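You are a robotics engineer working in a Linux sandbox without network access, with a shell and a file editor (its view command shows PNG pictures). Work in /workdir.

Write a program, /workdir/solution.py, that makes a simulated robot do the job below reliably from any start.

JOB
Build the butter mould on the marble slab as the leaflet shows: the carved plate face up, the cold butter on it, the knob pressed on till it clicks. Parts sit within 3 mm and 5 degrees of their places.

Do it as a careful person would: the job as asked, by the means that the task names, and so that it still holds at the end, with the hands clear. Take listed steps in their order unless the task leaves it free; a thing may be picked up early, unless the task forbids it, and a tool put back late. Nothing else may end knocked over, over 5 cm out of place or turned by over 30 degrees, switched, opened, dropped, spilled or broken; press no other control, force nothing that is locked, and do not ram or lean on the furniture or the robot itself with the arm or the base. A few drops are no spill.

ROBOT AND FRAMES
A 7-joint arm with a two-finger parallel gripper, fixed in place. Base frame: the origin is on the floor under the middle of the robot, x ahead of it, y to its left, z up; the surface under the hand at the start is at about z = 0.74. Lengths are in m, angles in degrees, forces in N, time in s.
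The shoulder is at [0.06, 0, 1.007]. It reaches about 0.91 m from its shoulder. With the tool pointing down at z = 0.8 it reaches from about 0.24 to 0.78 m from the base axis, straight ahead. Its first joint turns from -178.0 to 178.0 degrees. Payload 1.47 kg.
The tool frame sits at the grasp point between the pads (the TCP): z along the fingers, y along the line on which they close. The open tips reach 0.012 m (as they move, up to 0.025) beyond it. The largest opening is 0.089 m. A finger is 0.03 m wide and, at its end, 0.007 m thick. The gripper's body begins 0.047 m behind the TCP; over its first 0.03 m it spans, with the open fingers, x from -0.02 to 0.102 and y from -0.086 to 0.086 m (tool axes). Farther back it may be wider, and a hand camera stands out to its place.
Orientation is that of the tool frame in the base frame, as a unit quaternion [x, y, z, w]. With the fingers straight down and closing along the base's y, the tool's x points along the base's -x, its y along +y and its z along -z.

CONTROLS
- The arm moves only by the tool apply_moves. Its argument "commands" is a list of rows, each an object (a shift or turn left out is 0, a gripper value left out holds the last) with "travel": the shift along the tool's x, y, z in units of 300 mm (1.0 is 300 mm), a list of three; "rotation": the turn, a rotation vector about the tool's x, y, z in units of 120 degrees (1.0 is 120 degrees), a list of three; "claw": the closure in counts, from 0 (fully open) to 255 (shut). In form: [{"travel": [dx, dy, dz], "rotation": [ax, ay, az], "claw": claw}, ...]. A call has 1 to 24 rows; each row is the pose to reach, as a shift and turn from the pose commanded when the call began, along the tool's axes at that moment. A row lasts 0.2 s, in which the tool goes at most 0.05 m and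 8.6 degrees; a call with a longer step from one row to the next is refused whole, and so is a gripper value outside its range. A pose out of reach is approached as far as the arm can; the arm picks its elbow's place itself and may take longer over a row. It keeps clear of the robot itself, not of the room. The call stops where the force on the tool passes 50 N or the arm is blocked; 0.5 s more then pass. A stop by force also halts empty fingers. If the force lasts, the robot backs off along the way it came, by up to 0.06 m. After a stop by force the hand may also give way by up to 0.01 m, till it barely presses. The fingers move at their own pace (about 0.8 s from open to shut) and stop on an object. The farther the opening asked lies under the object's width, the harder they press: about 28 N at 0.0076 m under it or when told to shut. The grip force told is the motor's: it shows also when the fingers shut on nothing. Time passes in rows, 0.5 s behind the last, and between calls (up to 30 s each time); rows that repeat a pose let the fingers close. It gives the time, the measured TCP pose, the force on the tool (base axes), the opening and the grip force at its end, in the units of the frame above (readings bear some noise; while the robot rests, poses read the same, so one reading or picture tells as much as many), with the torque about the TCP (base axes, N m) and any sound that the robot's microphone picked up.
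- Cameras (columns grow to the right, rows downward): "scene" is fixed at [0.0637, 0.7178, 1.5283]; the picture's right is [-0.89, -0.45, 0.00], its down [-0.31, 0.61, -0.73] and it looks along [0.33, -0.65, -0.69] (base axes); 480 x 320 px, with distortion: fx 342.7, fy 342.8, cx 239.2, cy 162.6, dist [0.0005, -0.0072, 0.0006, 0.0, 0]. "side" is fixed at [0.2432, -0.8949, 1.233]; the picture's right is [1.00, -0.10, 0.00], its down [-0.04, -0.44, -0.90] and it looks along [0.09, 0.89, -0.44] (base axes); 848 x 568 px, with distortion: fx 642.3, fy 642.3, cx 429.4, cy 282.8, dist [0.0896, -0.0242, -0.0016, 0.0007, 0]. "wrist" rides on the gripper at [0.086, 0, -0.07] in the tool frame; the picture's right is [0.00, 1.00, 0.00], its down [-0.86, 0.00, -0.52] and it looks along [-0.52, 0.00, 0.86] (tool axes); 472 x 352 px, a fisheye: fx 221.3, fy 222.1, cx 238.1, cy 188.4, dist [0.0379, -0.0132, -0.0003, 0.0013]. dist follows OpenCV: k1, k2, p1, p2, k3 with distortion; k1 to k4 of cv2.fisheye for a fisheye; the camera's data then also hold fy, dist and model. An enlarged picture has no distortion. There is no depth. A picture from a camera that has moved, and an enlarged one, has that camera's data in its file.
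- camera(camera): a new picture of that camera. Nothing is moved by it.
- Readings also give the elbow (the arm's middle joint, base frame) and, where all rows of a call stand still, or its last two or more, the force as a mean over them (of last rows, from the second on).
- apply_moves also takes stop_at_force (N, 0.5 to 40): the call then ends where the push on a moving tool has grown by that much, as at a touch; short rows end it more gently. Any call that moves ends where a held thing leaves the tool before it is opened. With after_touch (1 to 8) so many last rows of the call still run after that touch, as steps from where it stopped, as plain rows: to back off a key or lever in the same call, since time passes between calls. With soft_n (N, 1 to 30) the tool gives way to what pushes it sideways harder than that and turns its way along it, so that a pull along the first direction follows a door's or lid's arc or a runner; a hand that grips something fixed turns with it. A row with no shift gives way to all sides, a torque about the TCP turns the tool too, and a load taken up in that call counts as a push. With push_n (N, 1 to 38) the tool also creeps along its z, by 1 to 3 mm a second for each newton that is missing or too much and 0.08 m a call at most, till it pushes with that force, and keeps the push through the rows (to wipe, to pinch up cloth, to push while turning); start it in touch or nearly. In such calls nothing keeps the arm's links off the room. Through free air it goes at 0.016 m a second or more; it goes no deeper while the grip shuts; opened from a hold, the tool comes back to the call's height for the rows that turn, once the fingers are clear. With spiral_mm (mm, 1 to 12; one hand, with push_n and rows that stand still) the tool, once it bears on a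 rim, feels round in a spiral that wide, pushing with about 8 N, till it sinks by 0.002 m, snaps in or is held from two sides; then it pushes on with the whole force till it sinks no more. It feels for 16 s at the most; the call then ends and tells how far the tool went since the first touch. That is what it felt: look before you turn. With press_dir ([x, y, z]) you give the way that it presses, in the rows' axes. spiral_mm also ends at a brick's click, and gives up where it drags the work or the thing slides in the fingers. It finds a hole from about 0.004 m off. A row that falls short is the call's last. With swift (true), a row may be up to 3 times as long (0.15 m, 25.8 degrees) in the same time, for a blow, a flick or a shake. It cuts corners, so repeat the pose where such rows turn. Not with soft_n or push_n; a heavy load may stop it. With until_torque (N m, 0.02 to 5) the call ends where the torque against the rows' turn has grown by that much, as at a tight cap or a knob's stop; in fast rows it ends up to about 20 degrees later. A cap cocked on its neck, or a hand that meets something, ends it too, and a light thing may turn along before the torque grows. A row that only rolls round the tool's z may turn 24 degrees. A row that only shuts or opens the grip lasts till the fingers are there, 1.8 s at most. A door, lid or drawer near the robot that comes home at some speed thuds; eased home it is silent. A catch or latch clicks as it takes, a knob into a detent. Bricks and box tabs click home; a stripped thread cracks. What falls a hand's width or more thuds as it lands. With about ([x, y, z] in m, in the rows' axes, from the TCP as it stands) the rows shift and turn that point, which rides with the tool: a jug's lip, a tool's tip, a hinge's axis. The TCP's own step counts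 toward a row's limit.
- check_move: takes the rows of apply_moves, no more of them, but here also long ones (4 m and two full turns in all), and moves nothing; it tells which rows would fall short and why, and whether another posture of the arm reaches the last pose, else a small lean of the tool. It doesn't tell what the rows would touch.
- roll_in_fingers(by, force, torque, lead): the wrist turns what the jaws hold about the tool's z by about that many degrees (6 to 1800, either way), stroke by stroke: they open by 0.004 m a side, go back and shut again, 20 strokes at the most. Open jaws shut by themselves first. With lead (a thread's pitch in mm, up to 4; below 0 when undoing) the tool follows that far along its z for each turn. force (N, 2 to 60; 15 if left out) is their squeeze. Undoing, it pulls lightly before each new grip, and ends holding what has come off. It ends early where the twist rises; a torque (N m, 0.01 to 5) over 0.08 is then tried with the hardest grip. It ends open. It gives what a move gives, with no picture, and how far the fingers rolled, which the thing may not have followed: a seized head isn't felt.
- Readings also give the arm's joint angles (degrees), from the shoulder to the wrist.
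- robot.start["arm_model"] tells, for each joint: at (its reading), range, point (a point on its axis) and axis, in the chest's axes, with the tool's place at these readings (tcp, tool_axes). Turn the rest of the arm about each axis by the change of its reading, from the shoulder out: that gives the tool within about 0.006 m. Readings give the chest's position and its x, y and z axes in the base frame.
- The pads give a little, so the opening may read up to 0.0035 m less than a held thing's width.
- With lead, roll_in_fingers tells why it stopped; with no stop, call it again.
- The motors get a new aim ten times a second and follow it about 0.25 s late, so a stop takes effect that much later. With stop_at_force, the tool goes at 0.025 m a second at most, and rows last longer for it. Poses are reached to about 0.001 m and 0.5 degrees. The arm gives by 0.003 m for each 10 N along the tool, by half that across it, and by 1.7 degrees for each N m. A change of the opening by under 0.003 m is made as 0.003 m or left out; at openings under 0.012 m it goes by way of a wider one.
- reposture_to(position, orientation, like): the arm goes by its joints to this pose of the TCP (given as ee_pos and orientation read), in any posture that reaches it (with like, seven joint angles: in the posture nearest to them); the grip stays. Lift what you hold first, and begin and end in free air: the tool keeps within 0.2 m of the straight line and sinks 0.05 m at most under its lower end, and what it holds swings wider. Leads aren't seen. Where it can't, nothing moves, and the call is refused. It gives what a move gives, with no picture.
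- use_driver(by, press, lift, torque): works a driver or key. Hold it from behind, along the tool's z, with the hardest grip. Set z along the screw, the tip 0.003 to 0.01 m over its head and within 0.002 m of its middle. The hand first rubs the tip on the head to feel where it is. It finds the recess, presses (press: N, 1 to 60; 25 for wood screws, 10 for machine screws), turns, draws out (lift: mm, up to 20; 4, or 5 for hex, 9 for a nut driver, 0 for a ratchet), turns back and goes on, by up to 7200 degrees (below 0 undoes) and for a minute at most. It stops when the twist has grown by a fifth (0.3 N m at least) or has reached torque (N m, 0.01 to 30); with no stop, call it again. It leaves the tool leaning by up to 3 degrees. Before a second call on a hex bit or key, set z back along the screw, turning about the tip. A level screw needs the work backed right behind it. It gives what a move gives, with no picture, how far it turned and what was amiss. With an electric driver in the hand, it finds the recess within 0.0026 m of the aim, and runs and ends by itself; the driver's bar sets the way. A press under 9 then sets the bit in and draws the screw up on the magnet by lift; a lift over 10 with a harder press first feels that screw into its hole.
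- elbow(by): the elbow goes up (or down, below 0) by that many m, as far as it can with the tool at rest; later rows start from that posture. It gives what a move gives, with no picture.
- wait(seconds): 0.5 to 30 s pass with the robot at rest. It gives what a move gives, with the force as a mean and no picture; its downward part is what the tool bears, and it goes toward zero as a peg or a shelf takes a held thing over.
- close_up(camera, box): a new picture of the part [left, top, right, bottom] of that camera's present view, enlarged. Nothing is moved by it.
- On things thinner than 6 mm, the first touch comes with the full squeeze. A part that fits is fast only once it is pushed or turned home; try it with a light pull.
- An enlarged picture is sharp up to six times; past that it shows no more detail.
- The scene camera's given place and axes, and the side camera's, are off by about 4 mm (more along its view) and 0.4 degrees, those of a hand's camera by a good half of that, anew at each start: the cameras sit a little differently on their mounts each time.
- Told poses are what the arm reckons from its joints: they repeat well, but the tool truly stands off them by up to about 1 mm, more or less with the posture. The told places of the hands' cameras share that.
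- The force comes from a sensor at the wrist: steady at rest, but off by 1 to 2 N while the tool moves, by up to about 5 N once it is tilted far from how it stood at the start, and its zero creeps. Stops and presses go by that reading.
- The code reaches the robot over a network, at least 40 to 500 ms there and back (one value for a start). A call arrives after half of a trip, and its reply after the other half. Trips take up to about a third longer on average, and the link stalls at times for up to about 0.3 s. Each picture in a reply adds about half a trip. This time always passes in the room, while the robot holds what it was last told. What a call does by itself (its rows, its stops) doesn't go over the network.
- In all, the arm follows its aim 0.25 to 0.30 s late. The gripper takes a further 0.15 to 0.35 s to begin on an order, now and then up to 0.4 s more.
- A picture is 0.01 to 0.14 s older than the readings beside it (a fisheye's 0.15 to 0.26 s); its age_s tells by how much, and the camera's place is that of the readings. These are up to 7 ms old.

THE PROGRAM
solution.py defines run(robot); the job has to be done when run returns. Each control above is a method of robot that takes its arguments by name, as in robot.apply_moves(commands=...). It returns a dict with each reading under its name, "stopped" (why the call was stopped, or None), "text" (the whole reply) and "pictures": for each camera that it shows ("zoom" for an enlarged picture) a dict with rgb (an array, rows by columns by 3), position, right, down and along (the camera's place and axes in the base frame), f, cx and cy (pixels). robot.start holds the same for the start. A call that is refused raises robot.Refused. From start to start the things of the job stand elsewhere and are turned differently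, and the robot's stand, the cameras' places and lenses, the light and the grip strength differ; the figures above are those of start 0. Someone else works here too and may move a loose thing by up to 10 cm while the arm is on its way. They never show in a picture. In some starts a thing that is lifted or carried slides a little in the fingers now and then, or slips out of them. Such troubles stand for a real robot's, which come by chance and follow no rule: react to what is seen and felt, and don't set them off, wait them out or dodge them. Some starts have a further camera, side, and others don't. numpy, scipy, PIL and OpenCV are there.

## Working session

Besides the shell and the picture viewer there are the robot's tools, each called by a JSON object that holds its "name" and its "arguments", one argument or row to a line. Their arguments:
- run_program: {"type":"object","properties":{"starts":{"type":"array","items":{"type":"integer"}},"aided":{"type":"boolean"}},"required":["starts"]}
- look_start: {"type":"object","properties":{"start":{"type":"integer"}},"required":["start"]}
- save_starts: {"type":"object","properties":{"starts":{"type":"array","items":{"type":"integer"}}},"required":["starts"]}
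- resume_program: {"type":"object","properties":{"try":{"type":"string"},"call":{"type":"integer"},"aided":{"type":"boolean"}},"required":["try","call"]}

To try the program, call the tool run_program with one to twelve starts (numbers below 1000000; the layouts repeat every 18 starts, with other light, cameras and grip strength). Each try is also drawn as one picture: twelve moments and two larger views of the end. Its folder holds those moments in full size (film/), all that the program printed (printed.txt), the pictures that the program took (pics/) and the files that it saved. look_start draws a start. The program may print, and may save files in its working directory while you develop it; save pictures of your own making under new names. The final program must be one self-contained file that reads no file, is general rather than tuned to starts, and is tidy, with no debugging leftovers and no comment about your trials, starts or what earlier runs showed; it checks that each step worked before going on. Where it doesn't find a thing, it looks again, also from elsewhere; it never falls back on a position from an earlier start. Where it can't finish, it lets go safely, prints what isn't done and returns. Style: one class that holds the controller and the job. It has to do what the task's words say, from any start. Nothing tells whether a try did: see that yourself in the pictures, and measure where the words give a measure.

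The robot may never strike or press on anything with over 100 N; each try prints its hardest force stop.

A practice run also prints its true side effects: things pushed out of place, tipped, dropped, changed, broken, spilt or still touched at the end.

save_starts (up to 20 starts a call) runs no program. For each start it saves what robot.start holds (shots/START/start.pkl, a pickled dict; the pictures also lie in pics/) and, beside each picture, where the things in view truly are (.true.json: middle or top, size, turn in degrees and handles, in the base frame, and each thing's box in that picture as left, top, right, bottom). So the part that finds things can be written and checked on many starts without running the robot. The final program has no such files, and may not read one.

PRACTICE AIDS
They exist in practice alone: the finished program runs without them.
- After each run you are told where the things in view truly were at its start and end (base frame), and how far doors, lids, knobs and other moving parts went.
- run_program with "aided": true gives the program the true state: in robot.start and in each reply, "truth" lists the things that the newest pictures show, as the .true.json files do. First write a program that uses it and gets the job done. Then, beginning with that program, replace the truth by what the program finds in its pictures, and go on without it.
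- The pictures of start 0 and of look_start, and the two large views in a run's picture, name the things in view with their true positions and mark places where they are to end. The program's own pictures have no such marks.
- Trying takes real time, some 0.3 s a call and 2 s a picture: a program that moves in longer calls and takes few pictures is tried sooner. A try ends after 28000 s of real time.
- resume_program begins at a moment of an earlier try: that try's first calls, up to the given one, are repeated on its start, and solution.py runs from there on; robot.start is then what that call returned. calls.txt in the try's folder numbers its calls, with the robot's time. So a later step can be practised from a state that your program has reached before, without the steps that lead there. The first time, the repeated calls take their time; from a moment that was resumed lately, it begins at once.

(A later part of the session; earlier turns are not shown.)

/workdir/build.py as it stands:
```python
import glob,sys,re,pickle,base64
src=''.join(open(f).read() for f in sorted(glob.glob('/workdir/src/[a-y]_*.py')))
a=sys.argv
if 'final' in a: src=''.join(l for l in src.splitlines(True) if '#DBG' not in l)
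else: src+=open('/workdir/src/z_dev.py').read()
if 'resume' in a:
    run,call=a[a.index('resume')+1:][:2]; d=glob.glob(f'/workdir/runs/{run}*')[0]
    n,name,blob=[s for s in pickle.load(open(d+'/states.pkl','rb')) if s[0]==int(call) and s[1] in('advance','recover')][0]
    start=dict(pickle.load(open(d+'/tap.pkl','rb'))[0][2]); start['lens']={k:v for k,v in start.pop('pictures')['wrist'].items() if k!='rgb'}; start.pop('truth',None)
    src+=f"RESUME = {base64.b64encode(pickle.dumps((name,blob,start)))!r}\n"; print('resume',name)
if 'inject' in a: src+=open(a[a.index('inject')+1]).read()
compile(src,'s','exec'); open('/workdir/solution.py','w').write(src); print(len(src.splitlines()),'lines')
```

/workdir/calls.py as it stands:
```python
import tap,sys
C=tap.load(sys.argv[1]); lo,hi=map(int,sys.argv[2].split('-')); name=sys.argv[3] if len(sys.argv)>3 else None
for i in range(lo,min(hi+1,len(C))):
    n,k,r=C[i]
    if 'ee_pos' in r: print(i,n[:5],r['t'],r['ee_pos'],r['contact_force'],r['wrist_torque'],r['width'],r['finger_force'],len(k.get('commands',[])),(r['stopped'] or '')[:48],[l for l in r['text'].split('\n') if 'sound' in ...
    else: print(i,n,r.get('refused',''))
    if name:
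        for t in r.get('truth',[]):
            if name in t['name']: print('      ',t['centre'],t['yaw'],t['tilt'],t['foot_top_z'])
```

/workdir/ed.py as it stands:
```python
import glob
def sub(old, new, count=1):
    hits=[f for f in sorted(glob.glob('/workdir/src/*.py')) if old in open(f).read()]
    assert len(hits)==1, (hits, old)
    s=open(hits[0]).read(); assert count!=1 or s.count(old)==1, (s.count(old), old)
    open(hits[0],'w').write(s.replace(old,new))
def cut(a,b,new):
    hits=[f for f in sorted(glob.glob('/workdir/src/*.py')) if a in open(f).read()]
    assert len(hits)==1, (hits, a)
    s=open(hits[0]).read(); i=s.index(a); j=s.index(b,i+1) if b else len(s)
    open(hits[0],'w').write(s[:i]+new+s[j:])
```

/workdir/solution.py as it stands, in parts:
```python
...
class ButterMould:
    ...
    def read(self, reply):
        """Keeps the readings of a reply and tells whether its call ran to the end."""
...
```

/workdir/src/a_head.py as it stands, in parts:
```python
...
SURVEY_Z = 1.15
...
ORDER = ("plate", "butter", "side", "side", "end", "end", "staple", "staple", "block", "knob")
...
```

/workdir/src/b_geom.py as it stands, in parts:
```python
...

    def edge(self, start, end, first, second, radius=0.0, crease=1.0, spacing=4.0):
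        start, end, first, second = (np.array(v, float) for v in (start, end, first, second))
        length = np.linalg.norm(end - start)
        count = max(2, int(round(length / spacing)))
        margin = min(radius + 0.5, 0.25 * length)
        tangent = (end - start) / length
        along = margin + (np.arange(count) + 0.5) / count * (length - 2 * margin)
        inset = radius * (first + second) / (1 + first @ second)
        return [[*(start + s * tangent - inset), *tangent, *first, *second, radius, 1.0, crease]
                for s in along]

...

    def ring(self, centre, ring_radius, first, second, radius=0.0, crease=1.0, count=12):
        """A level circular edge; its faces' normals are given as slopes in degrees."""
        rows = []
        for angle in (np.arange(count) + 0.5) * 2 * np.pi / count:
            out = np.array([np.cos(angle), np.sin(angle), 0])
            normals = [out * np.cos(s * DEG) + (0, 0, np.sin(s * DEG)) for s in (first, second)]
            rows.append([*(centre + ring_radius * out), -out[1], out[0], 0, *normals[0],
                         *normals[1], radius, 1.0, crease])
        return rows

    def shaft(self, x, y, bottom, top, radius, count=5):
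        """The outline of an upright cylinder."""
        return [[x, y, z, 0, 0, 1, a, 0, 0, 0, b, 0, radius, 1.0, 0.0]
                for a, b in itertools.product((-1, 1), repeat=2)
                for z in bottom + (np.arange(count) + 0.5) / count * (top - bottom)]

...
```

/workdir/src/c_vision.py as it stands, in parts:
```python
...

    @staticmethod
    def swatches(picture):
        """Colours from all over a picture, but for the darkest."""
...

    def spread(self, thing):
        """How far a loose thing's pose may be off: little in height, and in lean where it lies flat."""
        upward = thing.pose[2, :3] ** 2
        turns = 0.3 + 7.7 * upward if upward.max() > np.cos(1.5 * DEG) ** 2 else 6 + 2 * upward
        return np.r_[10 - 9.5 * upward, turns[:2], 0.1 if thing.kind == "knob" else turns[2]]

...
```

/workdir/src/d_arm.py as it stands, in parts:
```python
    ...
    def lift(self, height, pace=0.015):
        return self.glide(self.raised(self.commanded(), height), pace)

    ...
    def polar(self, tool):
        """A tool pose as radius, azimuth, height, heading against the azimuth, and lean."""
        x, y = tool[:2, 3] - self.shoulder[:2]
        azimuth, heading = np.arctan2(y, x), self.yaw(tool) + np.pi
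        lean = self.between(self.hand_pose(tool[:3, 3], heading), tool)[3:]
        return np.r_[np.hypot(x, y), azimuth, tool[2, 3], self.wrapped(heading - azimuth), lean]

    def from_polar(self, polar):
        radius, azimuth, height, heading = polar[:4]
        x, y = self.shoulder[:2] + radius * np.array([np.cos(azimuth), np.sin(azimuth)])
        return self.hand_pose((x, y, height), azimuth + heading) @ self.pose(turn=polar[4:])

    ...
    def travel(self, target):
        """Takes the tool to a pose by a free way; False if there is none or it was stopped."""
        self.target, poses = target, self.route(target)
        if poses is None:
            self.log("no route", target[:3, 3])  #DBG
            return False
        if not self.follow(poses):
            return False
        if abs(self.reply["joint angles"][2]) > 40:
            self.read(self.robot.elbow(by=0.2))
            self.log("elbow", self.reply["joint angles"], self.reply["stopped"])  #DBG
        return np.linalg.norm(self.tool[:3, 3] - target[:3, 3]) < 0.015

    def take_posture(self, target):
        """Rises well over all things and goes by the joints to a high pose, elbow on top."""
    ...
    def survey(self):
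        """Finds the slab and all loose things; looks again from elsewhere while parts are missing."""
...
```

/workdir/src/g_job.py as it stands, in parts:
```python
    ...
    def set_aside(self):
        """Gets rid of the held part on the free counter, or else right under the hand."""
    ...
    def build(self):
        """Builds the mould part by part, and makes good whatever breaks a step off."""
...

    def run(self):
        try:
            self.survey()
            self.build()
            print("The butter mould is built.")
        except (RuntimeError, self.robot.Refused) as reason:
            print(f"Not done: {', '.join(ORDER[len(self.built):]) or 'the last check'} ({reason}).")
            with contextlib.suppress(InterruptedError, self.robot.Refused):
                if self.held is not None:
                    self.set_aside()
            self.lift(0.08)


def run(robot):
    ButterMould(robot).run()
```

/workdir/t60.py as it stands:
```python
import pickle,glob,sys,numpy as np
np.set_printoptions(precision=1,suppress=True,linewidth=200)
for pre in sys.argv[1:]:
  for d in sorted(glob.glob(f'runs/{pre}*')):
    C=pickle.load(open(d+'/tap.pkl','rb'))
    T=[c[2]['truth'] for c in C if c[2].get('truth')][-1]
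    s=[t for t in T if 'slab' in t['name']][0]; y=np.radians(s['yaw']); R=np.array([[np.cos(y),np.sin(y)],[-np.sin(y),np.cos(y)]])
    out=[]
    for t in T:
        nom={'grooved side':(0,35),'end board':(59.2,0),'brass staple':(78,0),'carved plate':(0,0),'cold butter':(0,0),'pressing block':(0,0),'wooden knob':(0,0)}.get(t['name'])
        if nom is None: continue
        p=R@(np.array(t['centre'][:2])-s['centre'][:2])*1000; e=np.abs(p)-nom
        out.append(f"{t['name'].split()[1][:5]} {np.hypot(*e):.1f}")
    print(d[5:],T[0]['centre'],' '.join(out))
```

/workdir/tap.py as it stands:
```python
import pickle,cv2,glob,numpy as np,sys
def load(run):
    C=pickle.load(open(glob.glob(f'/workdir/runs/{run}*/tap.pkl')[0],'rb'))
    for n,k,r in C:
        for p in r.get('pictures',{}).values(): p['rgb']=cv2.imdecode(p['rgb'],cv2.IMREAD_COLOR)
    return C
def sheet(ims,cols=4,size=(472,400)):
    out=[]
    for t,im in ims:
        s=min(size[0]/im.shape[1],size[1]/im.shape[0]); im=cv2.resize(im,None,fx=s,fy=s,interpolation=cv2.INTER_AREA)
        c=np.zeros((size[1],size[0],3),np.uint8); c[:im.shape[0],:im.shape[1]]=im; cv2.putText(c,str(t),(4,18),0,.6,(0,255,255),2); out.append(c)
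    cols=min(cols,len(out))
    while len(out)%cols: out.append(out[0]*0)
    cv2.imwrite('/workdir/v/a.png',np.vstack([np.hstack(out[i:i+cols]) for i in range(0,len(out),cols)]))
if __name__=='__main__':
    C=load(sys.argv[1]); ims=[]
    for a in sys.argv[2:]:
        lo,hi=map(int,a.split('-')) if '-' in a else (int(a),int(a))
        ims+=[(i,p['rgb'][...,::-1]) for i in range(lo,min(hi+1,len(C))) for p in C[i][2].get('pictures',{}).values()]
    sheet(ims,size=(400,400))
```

```bash
cd /workdir && cp -r src src_e19 && cat > e20.py <<'E'
from ed import *
sub('''        """Takes the tool to a pose by a free way; False if there is none or it was stopped."""
''','''        """Takes the tool to a pose by a free way; False if there is none or it was stopped."""
        if self.held is None and abs(self.reply["joint angles"][2]) > 95:  # the shoulder has swung over
            _, azimuth, _, heading = self.polar(self.tool)[:4]
            self.take_posture(self.from_polar([0.42, azimuth, SURVEY_Z - 0.04, np.clip(heading, -2, 2), 0, 0, 0]))
            self.log("reposture", self.reply["joint angles"], self.reply["stopped"])  #DBG
''')
sub("    def edge(self, start,","    @staticmethod\n    def edge(start,")
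sub("    def ring(self, centre,","    @staticmethod\n    def ring(centre,")
sub("    def shaft(self, x,","    @staticmethod\n    def shaft(x,")
sub("    def spread(self, thing):","    @staticmethod\n    def spread(thing):")
cut("    def run(self):","def run(robot):",'''    def give_up(self, reason):
        """Tells what is not done, sets down what the hand holds and takes the hand clear."""
        print(f"Not done: {', '.join(ORDER[len(self.built):]) or 'the last check'} ({reason}).")
        self.log(traceback.format_exc())  #DBG
        for _ in range(3):
            with contextlib.suppress(InterruptedError, self.robot.Refused):
                if self.held is not None:
                    self.set_aside()
                self.lift(0.08)
                return

    def run(self):
        try:
            self.survey()
            self.build()
            print("The butter mould is built.")
        except Exception as reason:
            self.give_up(reason)


''')
E
python3 e20.py && grep -n -E "elbow|INTERRUPTED|PLAN|MOVE" runs/039_start115/log.txt | head -40; python3 build.py resume 041_start132 348
```

```text
1:  15 elbow [23.7, 24.7, 30.5, 72.5, -0.5, 87.1, -95.1] None
4:  35 PLAN plate 0.653 [-0.00 -0.00 25.12 0.00 180.00 0.00] 0.068 0 0
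19:  48 INTERRUPTED the plate slipped out of the fingers
32:  74 PLAN plate 0.231 [0.00 0.00 25.12 180.00 0.00 0.00] 0.068 0 180
46:  97 PLAN butter 0.0381 [-0.00 -0.00 43.52 0.00 180.00 0.00] 0.065 0 0
67: 120 PLAN side 0.12 [0.00 0.00 72.19 180.00 0.00 0.00] 0.036 1 0
86: 143 PLAN side 0.135 [-0.00 -0.00 72.19 0.00 180.00 0.00] 0.036 0 0
104: 168 PLAN end 0.0929 [0.00 0.00 72.12 180.00 0.00 0.00] 0.032 1 180
111: 173 elbow [22.6, 25.8, 12.6, 103.4, -7.0, 51.8, 9.0] None
123: 193 PLAN end 0.138 [-0.00 -0.00 72.12 0.00 180.00 0.00] 0.032 0 180
139: 218 PLAN staple 0.118 [-0.00 -0.00 37.12 0.00 180.00 0.00] 0.032 1 0
144: 223 elbow [-18.4, -26.9, -24.4, 163.4, -19.5, 43.5, 37.0] None
159: 247 PLAN staple 1.65 [-20.00 -0.00 37.12 0.00 180.00 0.00] 0.032 0 0
163: 253 elbow [-20.3, 31.0, -15.3, 95.8, 10.0, 62.5, 18.5] None
168: 263 INTERRUPTED the staple slipped out of the fingers
173: 282 elbow [4.4, 21.8, -37.6, 108.4, 16.1, 54.9, 121.1] None
175: 283 MOVE staple 43.5 [2.01 -25.99 20.50 -87.75 -23.51 23.51] 0.021 [1.00 0.00 0.00] [490.73 -133.55]
184: 304 MOVE staple 7.61 [7.93 0.00 32.58 -0.00 -120.00 -0.00] 0.032 [0.00 0.00 1.00] [444.90 -139.80]
185: 309 elbow [-94.0, -8.7, 62.3, 147.3, 62.7, 38.6, 67.3] None
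194: 326 PLAN staple 0.267 [-0.00 -0.00 37.12 0.00 180.00 0.00] 0.032 0 180
195: 329 elbow [-66.6, 0.8, 46.7, 139.5, -0.9, 40.1, 130.4] None
200: 341 elbow [-54.7, 5.9, 65.0, 126.8, -7.2, 51.2, 125.2] None
207: 350 PLAN block 0.0995 [-0.00 -0.00 36.62 0.00 180.00 0.00] 0.068 0 0
208: 352 elbow [-68.1, 3.1, 49.4, 112.8, -2.3, 65.1, 79.9] None
215: 367 elbow [-124.7, 12.6, 140.3, 140.3, -10.7, 50.1, 43.4] None
223: 376 PLAN knob 0.0225 [0.00 0.00 29.75 155.88 -90.00 -0.00] 0.052 0 210
224: 378 elbow [-127.1, 1.1, 116.8, 115.8, -1.2, 64.5, 78.6] None
226: 382 elbow [-166.0, -25.8, 155.8, 107.3, 13.6, 49.9, 43.1] None
231: 394 elbow [-128.4, 13.6, 144.4, 139.1, -10.1, 52.8, 73.3] None
238: 406 elbow [-129.2, 14.7, 145.5, 138.1, -10.1, 54.7, 103.5] None
245: 415 elbow [-152.6, 24.9, 162.7, 139.7, -7.8, 64.4, 135.4] None
246: 418 elbow [-122.0, 10.7, 133.9, 124.5, -8.6, 63.3, 46.4] None
247: 421 elbow [-106.1, 11.6, 129.2, 124.3, -9.7, 63.4, -31.4] None
248: 424 elbow [-128.6, 26.5, 153.6, 139.4, -12.5, 64.9, -117.2] None
resume advance
1997 lines
```

{"name": "resume_program", "arguments": {
  "try": "041_start132",
  "call": 348,
  "aided": true
}}

```text
start 132: the program ran to its end; ended at 886 s after 113 calls; force stops 0; side effects: none; picture: runs/042_start132/film.png
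truly, at the start (base frame, m): marble slab middle [0.514, -0.004, 0.761], turned 90.0 degrees; grooved side middle [0.547, 0.339, 0.773], turned 180.0 degrees; end board middle [0.475, 0.24, 0.773], turned -111.0 degrees; brass staple middle [0.344, -0.207, 0.752], turned 105.0 degrees; grooved side middle [0.342, 0.189, 0.773], turned 103.0 degrees; end board middle [0.467, 0.186, 0.773], turned -93.0 degrees; brass staple middle [0.637, -0.312, 0.752], turned 113.0 degrees; carved plate middle [0.525, -0.253, 0.746], turned -178.0 degrees; cold butter middle [0.35, -0.38, 0.766], turned 173.0 degrees; pressing block middle [0.36, -0.048, 0.756], turned -131.0 degrees; wooden knob middle [0.66, -0.141, 0.757], turned -30.0 degrees; butter tile middle [0.403, -0.369, 0.743], turned -103.0 degrees; staple rest middle [0.51, -0.41, 0.751], turned -90.0 degrees
truly, at the end (base frame, m): marble slab middle [0.514, -0.004, 0.761], turned 90.0 degrees; grooved side middle [0.55, -0.005, 0.797], turned -90.0 degrees; end board middle [0.514, -0.064, 0.797], turned -90.0 degrees; brass staple middle [0.514, 0.073, 0.826], turned -90.0 degrees; grooved side middle [0.479, -0.005, 0.797], turned 90.0 degrees; end board middle [0.513, 0.054, 0.797], turned -90.0 degrees; brass staple middle [0.514, -0.083, 0.826], turned -89.0 degrees; carved plate middle [0.515, -0.004, 0.77], turned -89.0 degrees; cold butter middle [0.516, -0.005, 0.797], turned -89.0 degrees; pressing block middle [0.514, -0.005, 0.834], turned -90.0 degrees; wooden knob middle [0.514, -0.005, 0.859], turned 0.0 degrees; leaflet middle [0.825, -0.074, 0.873], turned -95.0 degrees; butter tile middle [0.403, -0.369, 0.743], turned -103.0 degrees; staple rest middle [0.51, -0.41, 0.751], turned -90.0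 degrees
The butter mould is built.
```

```bash
cd /workdir && grep -n -E "elbow|reposture|INTERRUPTED|PLAN|MOVE|BUILT" runs/042_start132/log.txt; python3 calls.py 042_start132 0-8; python3 t60.py 042
```

```text
1:   0 BUILT staple 0.531 0.114 False
2:   0 MOVE staple 6.58 [-6.83 0.00 32.33 0.00 150.00 0.00] 0.032 [0.00 0.00 1.00] [550.00 -245.10]
3:   3 reposture [7.8, -10.7, 1.0, 104.8, 0.0, 85.9, 8.7] None
4:   6 elbow [-35.4, 44.4, -22.7, 90.4, 65.2, 93.7, -142.1] None
9:  18 elbow [-11.8, 53.4, -16.4, 66.4, 1.0, 89.4, -25.4] None
14:  25 PLAN staple 0.0274 [-0.00 -0.00 37.12 0.00 180.00 0.00] 0.032 0 0
27:  48 BUILT staple 0.511 0.236 False
28:  48 PLAN block 0.101 [-0.00 -0.00 36.62 0.00 180.00 0.00] 0.068 0 0
40:  72 BUILT block 1.02 0.738 False
41:  72 PLAN knob 0.451 [0.00 -0.00 29.75 46.59 -173.87 -0.00] 0.052 0 300
58: 105 BUILT knob 0.304 -0.229 True
0 start 0.0 [0.4123, -0.2102, 1.0407] [0.0, 0.0, 0.0] [0.0, 0.0, 0.0] 0.0888 0.1 0  []
1 apply 677.5 [0.5212, 0.0725, 0.892] [0.0, 0.0, 0.4] [-0.01, -0.03, -0.01] 0.0323 0.0 2  []
2 apply 679.5 [0.5215, 0.0727, 1.0801] [0.0, 0.2, 0.5] [-0.02, -0.03, -0.01] 0.0323 0.0 6  []
3 repos 683.3 [0.4752, 0.0652, 1.1105] [0.1, 0.0, 0.6] [0.0, 0.01, 0.0] 0.0323 0.0 0  []
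4 apply 688.3 [0.5252, -0.2873, 0.8488] [-0.4, 0.3, 0.3] [-0.02, -0.05, -0.07] 0.0323 0.0 20  []
5 apply 689.5 [0.5252, -0.2871, 0.8391] [-0.1, 0.2, 0.5] [-0.03, -0.01, 0.0] 0.0323 0.1 2  []
6 elbow 691.0 [0.5252, -0.2876, 0.8392] [-0.1, 0.1, 0.4] [-0.03, 0.0, -0.03] 0.0323 0.0 0  []
7 close_up 
8 apply 694.0 [0.5248, -0.2868, 0.8071] [-0.2, 0.1, 0.7] [-0.04, 0.01, -0.01] 0.0323 0.1 4  []
042_start132 [0.514, -0.004, 0.761] side 1.4 board 0.8 stapl 1.0 side 1.0 board 1.6 stapl 1.0 plate 1.0 butte 2.2 block 1.0 knob 1.0
```

```bash
cd /workdir && for s in 133 134 136 138 140; do echo == $s; grep -B2 -E "INTERRUPTED" runs/041_start$s/log.txt | cut -c1-150; done
```

```text
== 133
 235 refit staple 0.916 [-0.98 0.34 0.03 0.01 -0.01 -0.20]
 237 refit staple 0.0125 [2.30 -10.36 0.01 0.00 -0.00 1.49]
 237 INTERRUPTED the staple is not where it was
== 134
  69   review knob 0 0 0.708
  73 refit butter 0.191 [-7.14 5.41 0.01 -0.00 -0.00 6.21]
  73 INTERRUPTED the butter is not where it was
--
 123 grip 18 11.2
 124 held 0.896 [0.03 -0.26 0.29 0.11 -0.21 0.07]
 126 INTERRUPTED the side slipped out of the fingers
== 136
 246 elbow [-42.5, 29.0, -18.9, 101.1, 11.4, 51.7, 25.0] None
 247 refit block 0.38 [-2.74 5.83 -0.09 -0.00 -0.02 1.61]
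 247 INTERRUPTED the block is not where it was
== 138
 187 refit staple 0.896 [-0.79 -0.86 0.04 -0.00 -0.01 -0.15]
 189 refit staple 0.071 [0.36 -13.53 0.00 0.00 0.00 -0.89]
 189 INTERRUPTED the staple is not where it was
--
 230 BUILT staple 0.456 0.371 False
 230 SHOVE staple [-80.00 0.00 0.00] [0.73 -0.29 0.77 -1.27 0.25 0.08 0.01]
 236 INTERRUPTED the staple is not where it was
== 140
  39 refit plate 0.933 [-0.68 0.68 -0.27 -0.00 0.05 0.01]
  41 refit plate 0.28 [6.37 -12.06 0.01 0.00 -0.00 -0.27]
  41 INTERRUPTED the plate is not where it was
```

```bash
cd /workdir && cat t60.py; for p in 039 040 041; do python3 t60.py $p; done; python3 - <<'E'
import tap
C=tap.load('041_start138')
for i in (185,187,189,230,236,240,260):
    for j in range(i,i-6,-1):
        t=[(t['centre'],t['yaw']) for t in C[j][2].get('truth',[]) if 'staple' in t['name'] and 'rest' not in t['name']]
        if t: print(j,t); break
E
```

```text
import pickle,glob,sys,numpy as np
np.set_printoptions(precision=1,suppress=True,linewidth=200)
for pre in sys.argv[1:]:
  for d in sorted(glob.glob(f'runs/{pre}*')):
    C=pickle.load(open(d+'/tap.pkl','rb'))
    T=[c[2]['truth'] for c in C if c[2].get('truth')][-1]
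    s=[t for t in T if 'slab' in t['name']][0]; y=np.radians(s['yaw']); R=np.array([[np.cos(y),np.sin(y)],[-np.sin(y),np.cos(y)]])
    out=[]
    for t in T:
        nom={'grooved side':(0,35),'end board':(59.2,0),'brass staple':(78,0),'carved plate':(0,0),'cold butter':(0,0),'pressing block':(0,0),'wooden knob':(0,0)}.get(t['name'])
        if nom is None: continue
        p=R@(np.array(t['centre'][:2])-s['centre'][:2])*1000; e=np.abs(p)-nom
        out.append(f"{t['name'].split()[1][:5]} {np.hypot(*e):.1f}")
    print(d[5:],T[0]['centre'],' '.join(out))
039_start108 [0.471, 0.11, 0.761] side 0.5 board 0.8 stapl 0.9 side 0.5 board 0.8 stapl 0.6 plate 1.0 butte 1.4 block 1.0 knob 1.0
039_start109 [0.253, 0.358, 0.761] side 0.8 board 0.2 stapl 0.2 side 0.7 board 0.2 stapl 0.2 plate 0.0 butte 1.0 block 1.4 knob 1.4
039_start110 [0.529, -0.078, 0.761] side 1.2 board 1.2 stapl 1.1 side 0.4 board 1.3 stapl 1.1 plate 0.0 butte 1.0 block 1.0 knob 1.0
039_start111 [0.446, 0.06, 0.761] side 0.6 board 1.5 stapl 1.0 side 0.4 board 1.1 stapl 0.5 plate 0.0 butte 0.0 block 1.0 knob 1.0
039_start112 [0.463, 0.092, 0.761] side 0.7 board 0.3 stapl 1.1 side 0.7 board 1.1 stapl 1.1 plate 0.0 butte 1.0 block 1.0 knob 1.0
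039_start113 [0.55, 0.002, 0.761] side 0.6 board 1.3 stapl 0.2 side 0.6 board 1.2 stapl 0.8 plate 0.0 butte 1.0 block 1.0 knob 1.0
039_start114 [0.514, -0.004, 0.761] side 1.0 board 1.0 stapl 1.0 side 1.0 board 0.2 stapl 0.0 plate 1.0 butte 1.0 block 1.4 knob 1.4
039_start115 [0.434, 0.1, 0.761] side 1.0 board 1.6 stapl 0.8 side 1.0 board 1.6 stapl 1.3 plate 1.0 butte 1.4 block 0.0 knob 0.0
039_start116 [0.472, 0.066, 0.761] side 0.5 board 1.1 stapl 1.0 side 0.9 board 1.2 stapl 1.8 plate 0.0 butte 0.0 block 1.4 knob 1.4
039_start117 [0.381, 0.091, 0.761] side 0.4 board 0.8 stapl 1.3 side 1.4 board 0.9 stapl 1.7 plate 1.0 butte 1.4 block 2.0 knob 2.0
039_start118 [0.591, -0.147, 0.761] side 0.7 board 0.8 stapl 0.9 side 0.4 board 0.8 stapl 1.0 plate 1.0 butte 1.0 block 1.0 knob 1.0
039_start119 [0.535, -0.033, 0.761] side 0.1 board 0.2 stapl 0.7 side 1.0 board 0.8 stapl 0.7 plate 0.0 butte 2.2 block 0.0 knob 0.0
040_start120 [0.409, 0.113, 0.761] side 0.9 board 1.3 stapl 0.5 side 0.6 board 0.9 stapl 0.5 plate 1.0 butte 1.0 block 1.0 knob 1.0
040_start121 [0.544, 0.106, 0.761] side 0.5 board 2.2 stapl 0.3 side 0.5 board 0.9 stapl 1.3 plate 0.0 butte 1.0 block 2.2 knob 2.2
040_start122 [0.43, 0.0, 0.761] side 1.0 board 1.2 stapl 1.4 side 1.0 board 0.8 stapl 1.4 plate 0.0 butte 2.2 block 2.0 knob 2.0
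040_start123 [0.525, 0.043, 0.761] side 0.5 board 0.8 stapl 0.3 side 0.5 board 1.4 stapl 1.3 plate 0.0 butte 2.0 block 1.0 knob 1.0
040_start124 [0.52, 0.062, 0.761] side 1.1 board 1.0 stapl 1.5 side 0.9 board 1.5 stapl 0.5 plate 0.0 butte 0.0 block 2.2 knob 2.2
040_start125 [0.426, 0.035, 0.761] side 1.3 board 0.8 stapl 0.3 side 0.7 board 0.7 stapl 0.8 plate 0.0 butte 0.0 block 0.0 knob 0.0
040_start126 [0.471, 0.11, 0.761] side 0.5 board 1.0 stapl 0.9 side 0.5 board 0.4 stapl 0.5 plate 1.0 butte 1.0 block 1.0 knob 1.0
040_start127 [0.253, 0.358, 0.761] side 0.8 board 0.2 stapl 0.2 side 0.5 board 0.9 stapl 0.2 plate 0.0 butte 1.4 block 1.4 knob 1.4
040_start128 [0.529, -0.078, 0.761] side 0.6 board 1.6 stapl 0.4 side 0.4 board 1.3 stapl 1.7 plate 0.0 butte 1.0 block 1.4 knob 1.4
040_start129 [0.446, 0.06, 0.761] side 1.2 board 1.5 stapl 0.6 side 0.4 board 0.1 stapl 0.5 plate 0.0 butte 1.0 block 1.0 knob 1.0
040_start130 [0.463, 0.092, 0.761] side 0.7 board 1.3 stapl 1.1 side 0.7 board 1.1 stapl 1.5 plate 0.0 butte 1.4 block 1.0 knob 1.0
040_start131 [0.55, 0.002, 0.761] side 0.6 board 0.3 stapl 1.3 side 0.9 board 1.2 stapl 0.2 plate 1.0 butte 1.4 block 1.0 knob 1.0
041_start132 [0.514, -0.004, 0.761] side 1.0 board 0.8 stapl 1.0 side 1.0 board 1.6 stapl 1.4 plate 1.0 butte 2.2 block 2.2 knob 2.2
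041_start133 [0.434, 0.1, 0.761] side 1.0 board 1.4 stapl 1.3 side 1.0 board 1.0 stapl 0.8 plate 1.0 butte 1.4 block 1.4 knob 1.4
041_start134 [0.472, 0.066, 0.761] side 0.5 board 0.3 stapl 1.0 side 0.9 board 1.9 stapl 1.2 plate 1.0 butte 0.0 block 1.0 knob 1.0
041_start135 [0.381, 0.091, 0.761] side 0.4 board 0.8 stapl 1.2 side 0.4 board 1.2 stapl 0.6 plate 1.0 butte 0.0 block 1.0 knob 1.0
041_start136 [0.591, -0.147, 0.761] side 0.4 board 0.8 stapl 0.9 side 0.7 board 0.8 stapl 1.0 plate 0.0 butte 1.4 block 1.0 knob 1.0
041_start137 [0.535, -0.033, 0.761] side 0.1 board 1.3 stapl 1.2 side 0.1 board 1.2 stapl 0.9 plate 0.0 butte 1.0 block 0.0 knob 0.0
041_start138 [0.409, 0.113, 0.761] side 0.6 board 0.5 stapl 1.5 side 0.9 board 1.8 stapl 1.1 plate 1.0 butte 1.4 block 0.0 knob 0.0
041_start139 [0.544, 0.106, 0.761] side 0.5 board 0.5 stapl 0.3 side 0.5 board 0.9 stapl 0.7 plate 0.0 butte 0.0 block 0.0 knob 0.0
041_start140 [0.43, 0.0, 0.761] side 0.0 board 1.3 stapl 0.0 side 0.0 board 0.2 stapl 1.0 plate 0.0 butte 1.4 block 0.0 knob 0.0
041_start141 [0.525, 0.043, 0.761] side 0.5 board 0.9 stapl 0.3 side 0.5 board 0.5 stapl 1.2 plate 0.0 butte 2.0 block 1.4 knob 1.4
041_start142 [0.52, 0.062, 0.761] side 0.2 board 0.4 stapl 1.5 side 1.3 board 0.8 stapl 0.5 plate 0.0 butte 0.0 block 1.0 knob 2.0
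041_start143 [0.426, 0.035, 0.761] side 0.4 board 0.8 stapl 1.7 side 0.4 board 1.0 stapl 1.1 plate 0.0 butte 1.0 block 1.4 knob 1.4
185 [([0.627, -0.151, 0.752], -66.0), ([0.7, -0.246, 0.752], -8.0)]
187 [([0.627, -0.151, 0.752], -66.0), ([0.7, -0.246, 0.752], -8.0)]
189 [([0.627, -0.151, 0.752], -66.0), ([0.742, -0.21, 0.747], -21.0)]
230 [([0.448, 0.182, 0.826], 60.0), ([0.742, -0.21, 0.747], -21.0)]
236 [([0.448, 0.182, 0.826], 60.0), ([0.676, -0.205, 0.747], 0.0)]
240 [([0.448, 0.182, 0.826], 60.0), ([0.676, -0.205, 0.747], 0.0)]
260 [([0.448, 0.182, 0.826], 60.0), ([0.676, -0.205, 0.747], 0.0)]
```

```bash
cd /workdir && python3 build.py final && grep -n -i -E "DBG|\blog\(|truth|pickle|open\(|traceback|mmdeg|all_fits|trial runs|start [0-9]" solution.py; python3 -m pyflakes solution.py 2>&1 | head; awk 'length>120' solution.py | wc -l; grep -n "print(" solution.py; grep -c "^class " solution.py; grep -n "#" solution.py | grep -v -- "-----" | wc -l; sha256sum solution.py; cp solution.py final_v1.py; python3 - <<'E'
import re
s=open('/workdir/solution.py').read()
print([m.start() for m in re.finditer(r'\n\n\n    ',s)], s[-900:])
E
```

```text
1904 lines
375:        return -np.diff(np.log(colours + 4))
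390:        red, green, blue = cv2.split(np.log((rgb + 4) / (counter_colour + 4)).astype(np.float32))
392:        red, green, blue = cv2.split(np.log(rgb / counter_colour + 0.5).astype(np.float32))
574:            white = np.log((255 + 4) / (self.counter_colour + 4))
python3.13: No module named pyflakes
0
1879:                print(f"Looking again: {reason}.")
1886:        print(f"Not done: {', '.join(ORDER[len(self.built):]) or 'the last check'} ({reason}).")
1898:            print("The butter mould is built.")
1
39
2401ee7d87928c8bc6323f4167b7ab863d12aef1f86e9aa3d0e8d63bba28174a  solution.py
[] s reason:
                print(f"Looking again: {reason}.")
                self.failures.append(self.target)
                upset = True
        raise RuntimeError("too many steps failed")

    def give_up(self, reason):
        """Tells what is not done, sets down what the hand holds and takes the hand clear."""
        print(f"Not done: {', '.join(ORDER[len(self.built):]) or 'the last check'} ({reason}).")
        for _ in range(3):
            with contextlib.suppress(InterruptedError, self.robot.Refused):
                if self.held is not None:
                    self.set_aside()
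                self.lift(0.08)
                return

    def run(self):
        try:
            self.survey()
            self.build()
            print("The butter mould is built.")
        except Exception as reason:
            self.give_up(reason)


def run(robot):
    ButterMould(robot).run()
```

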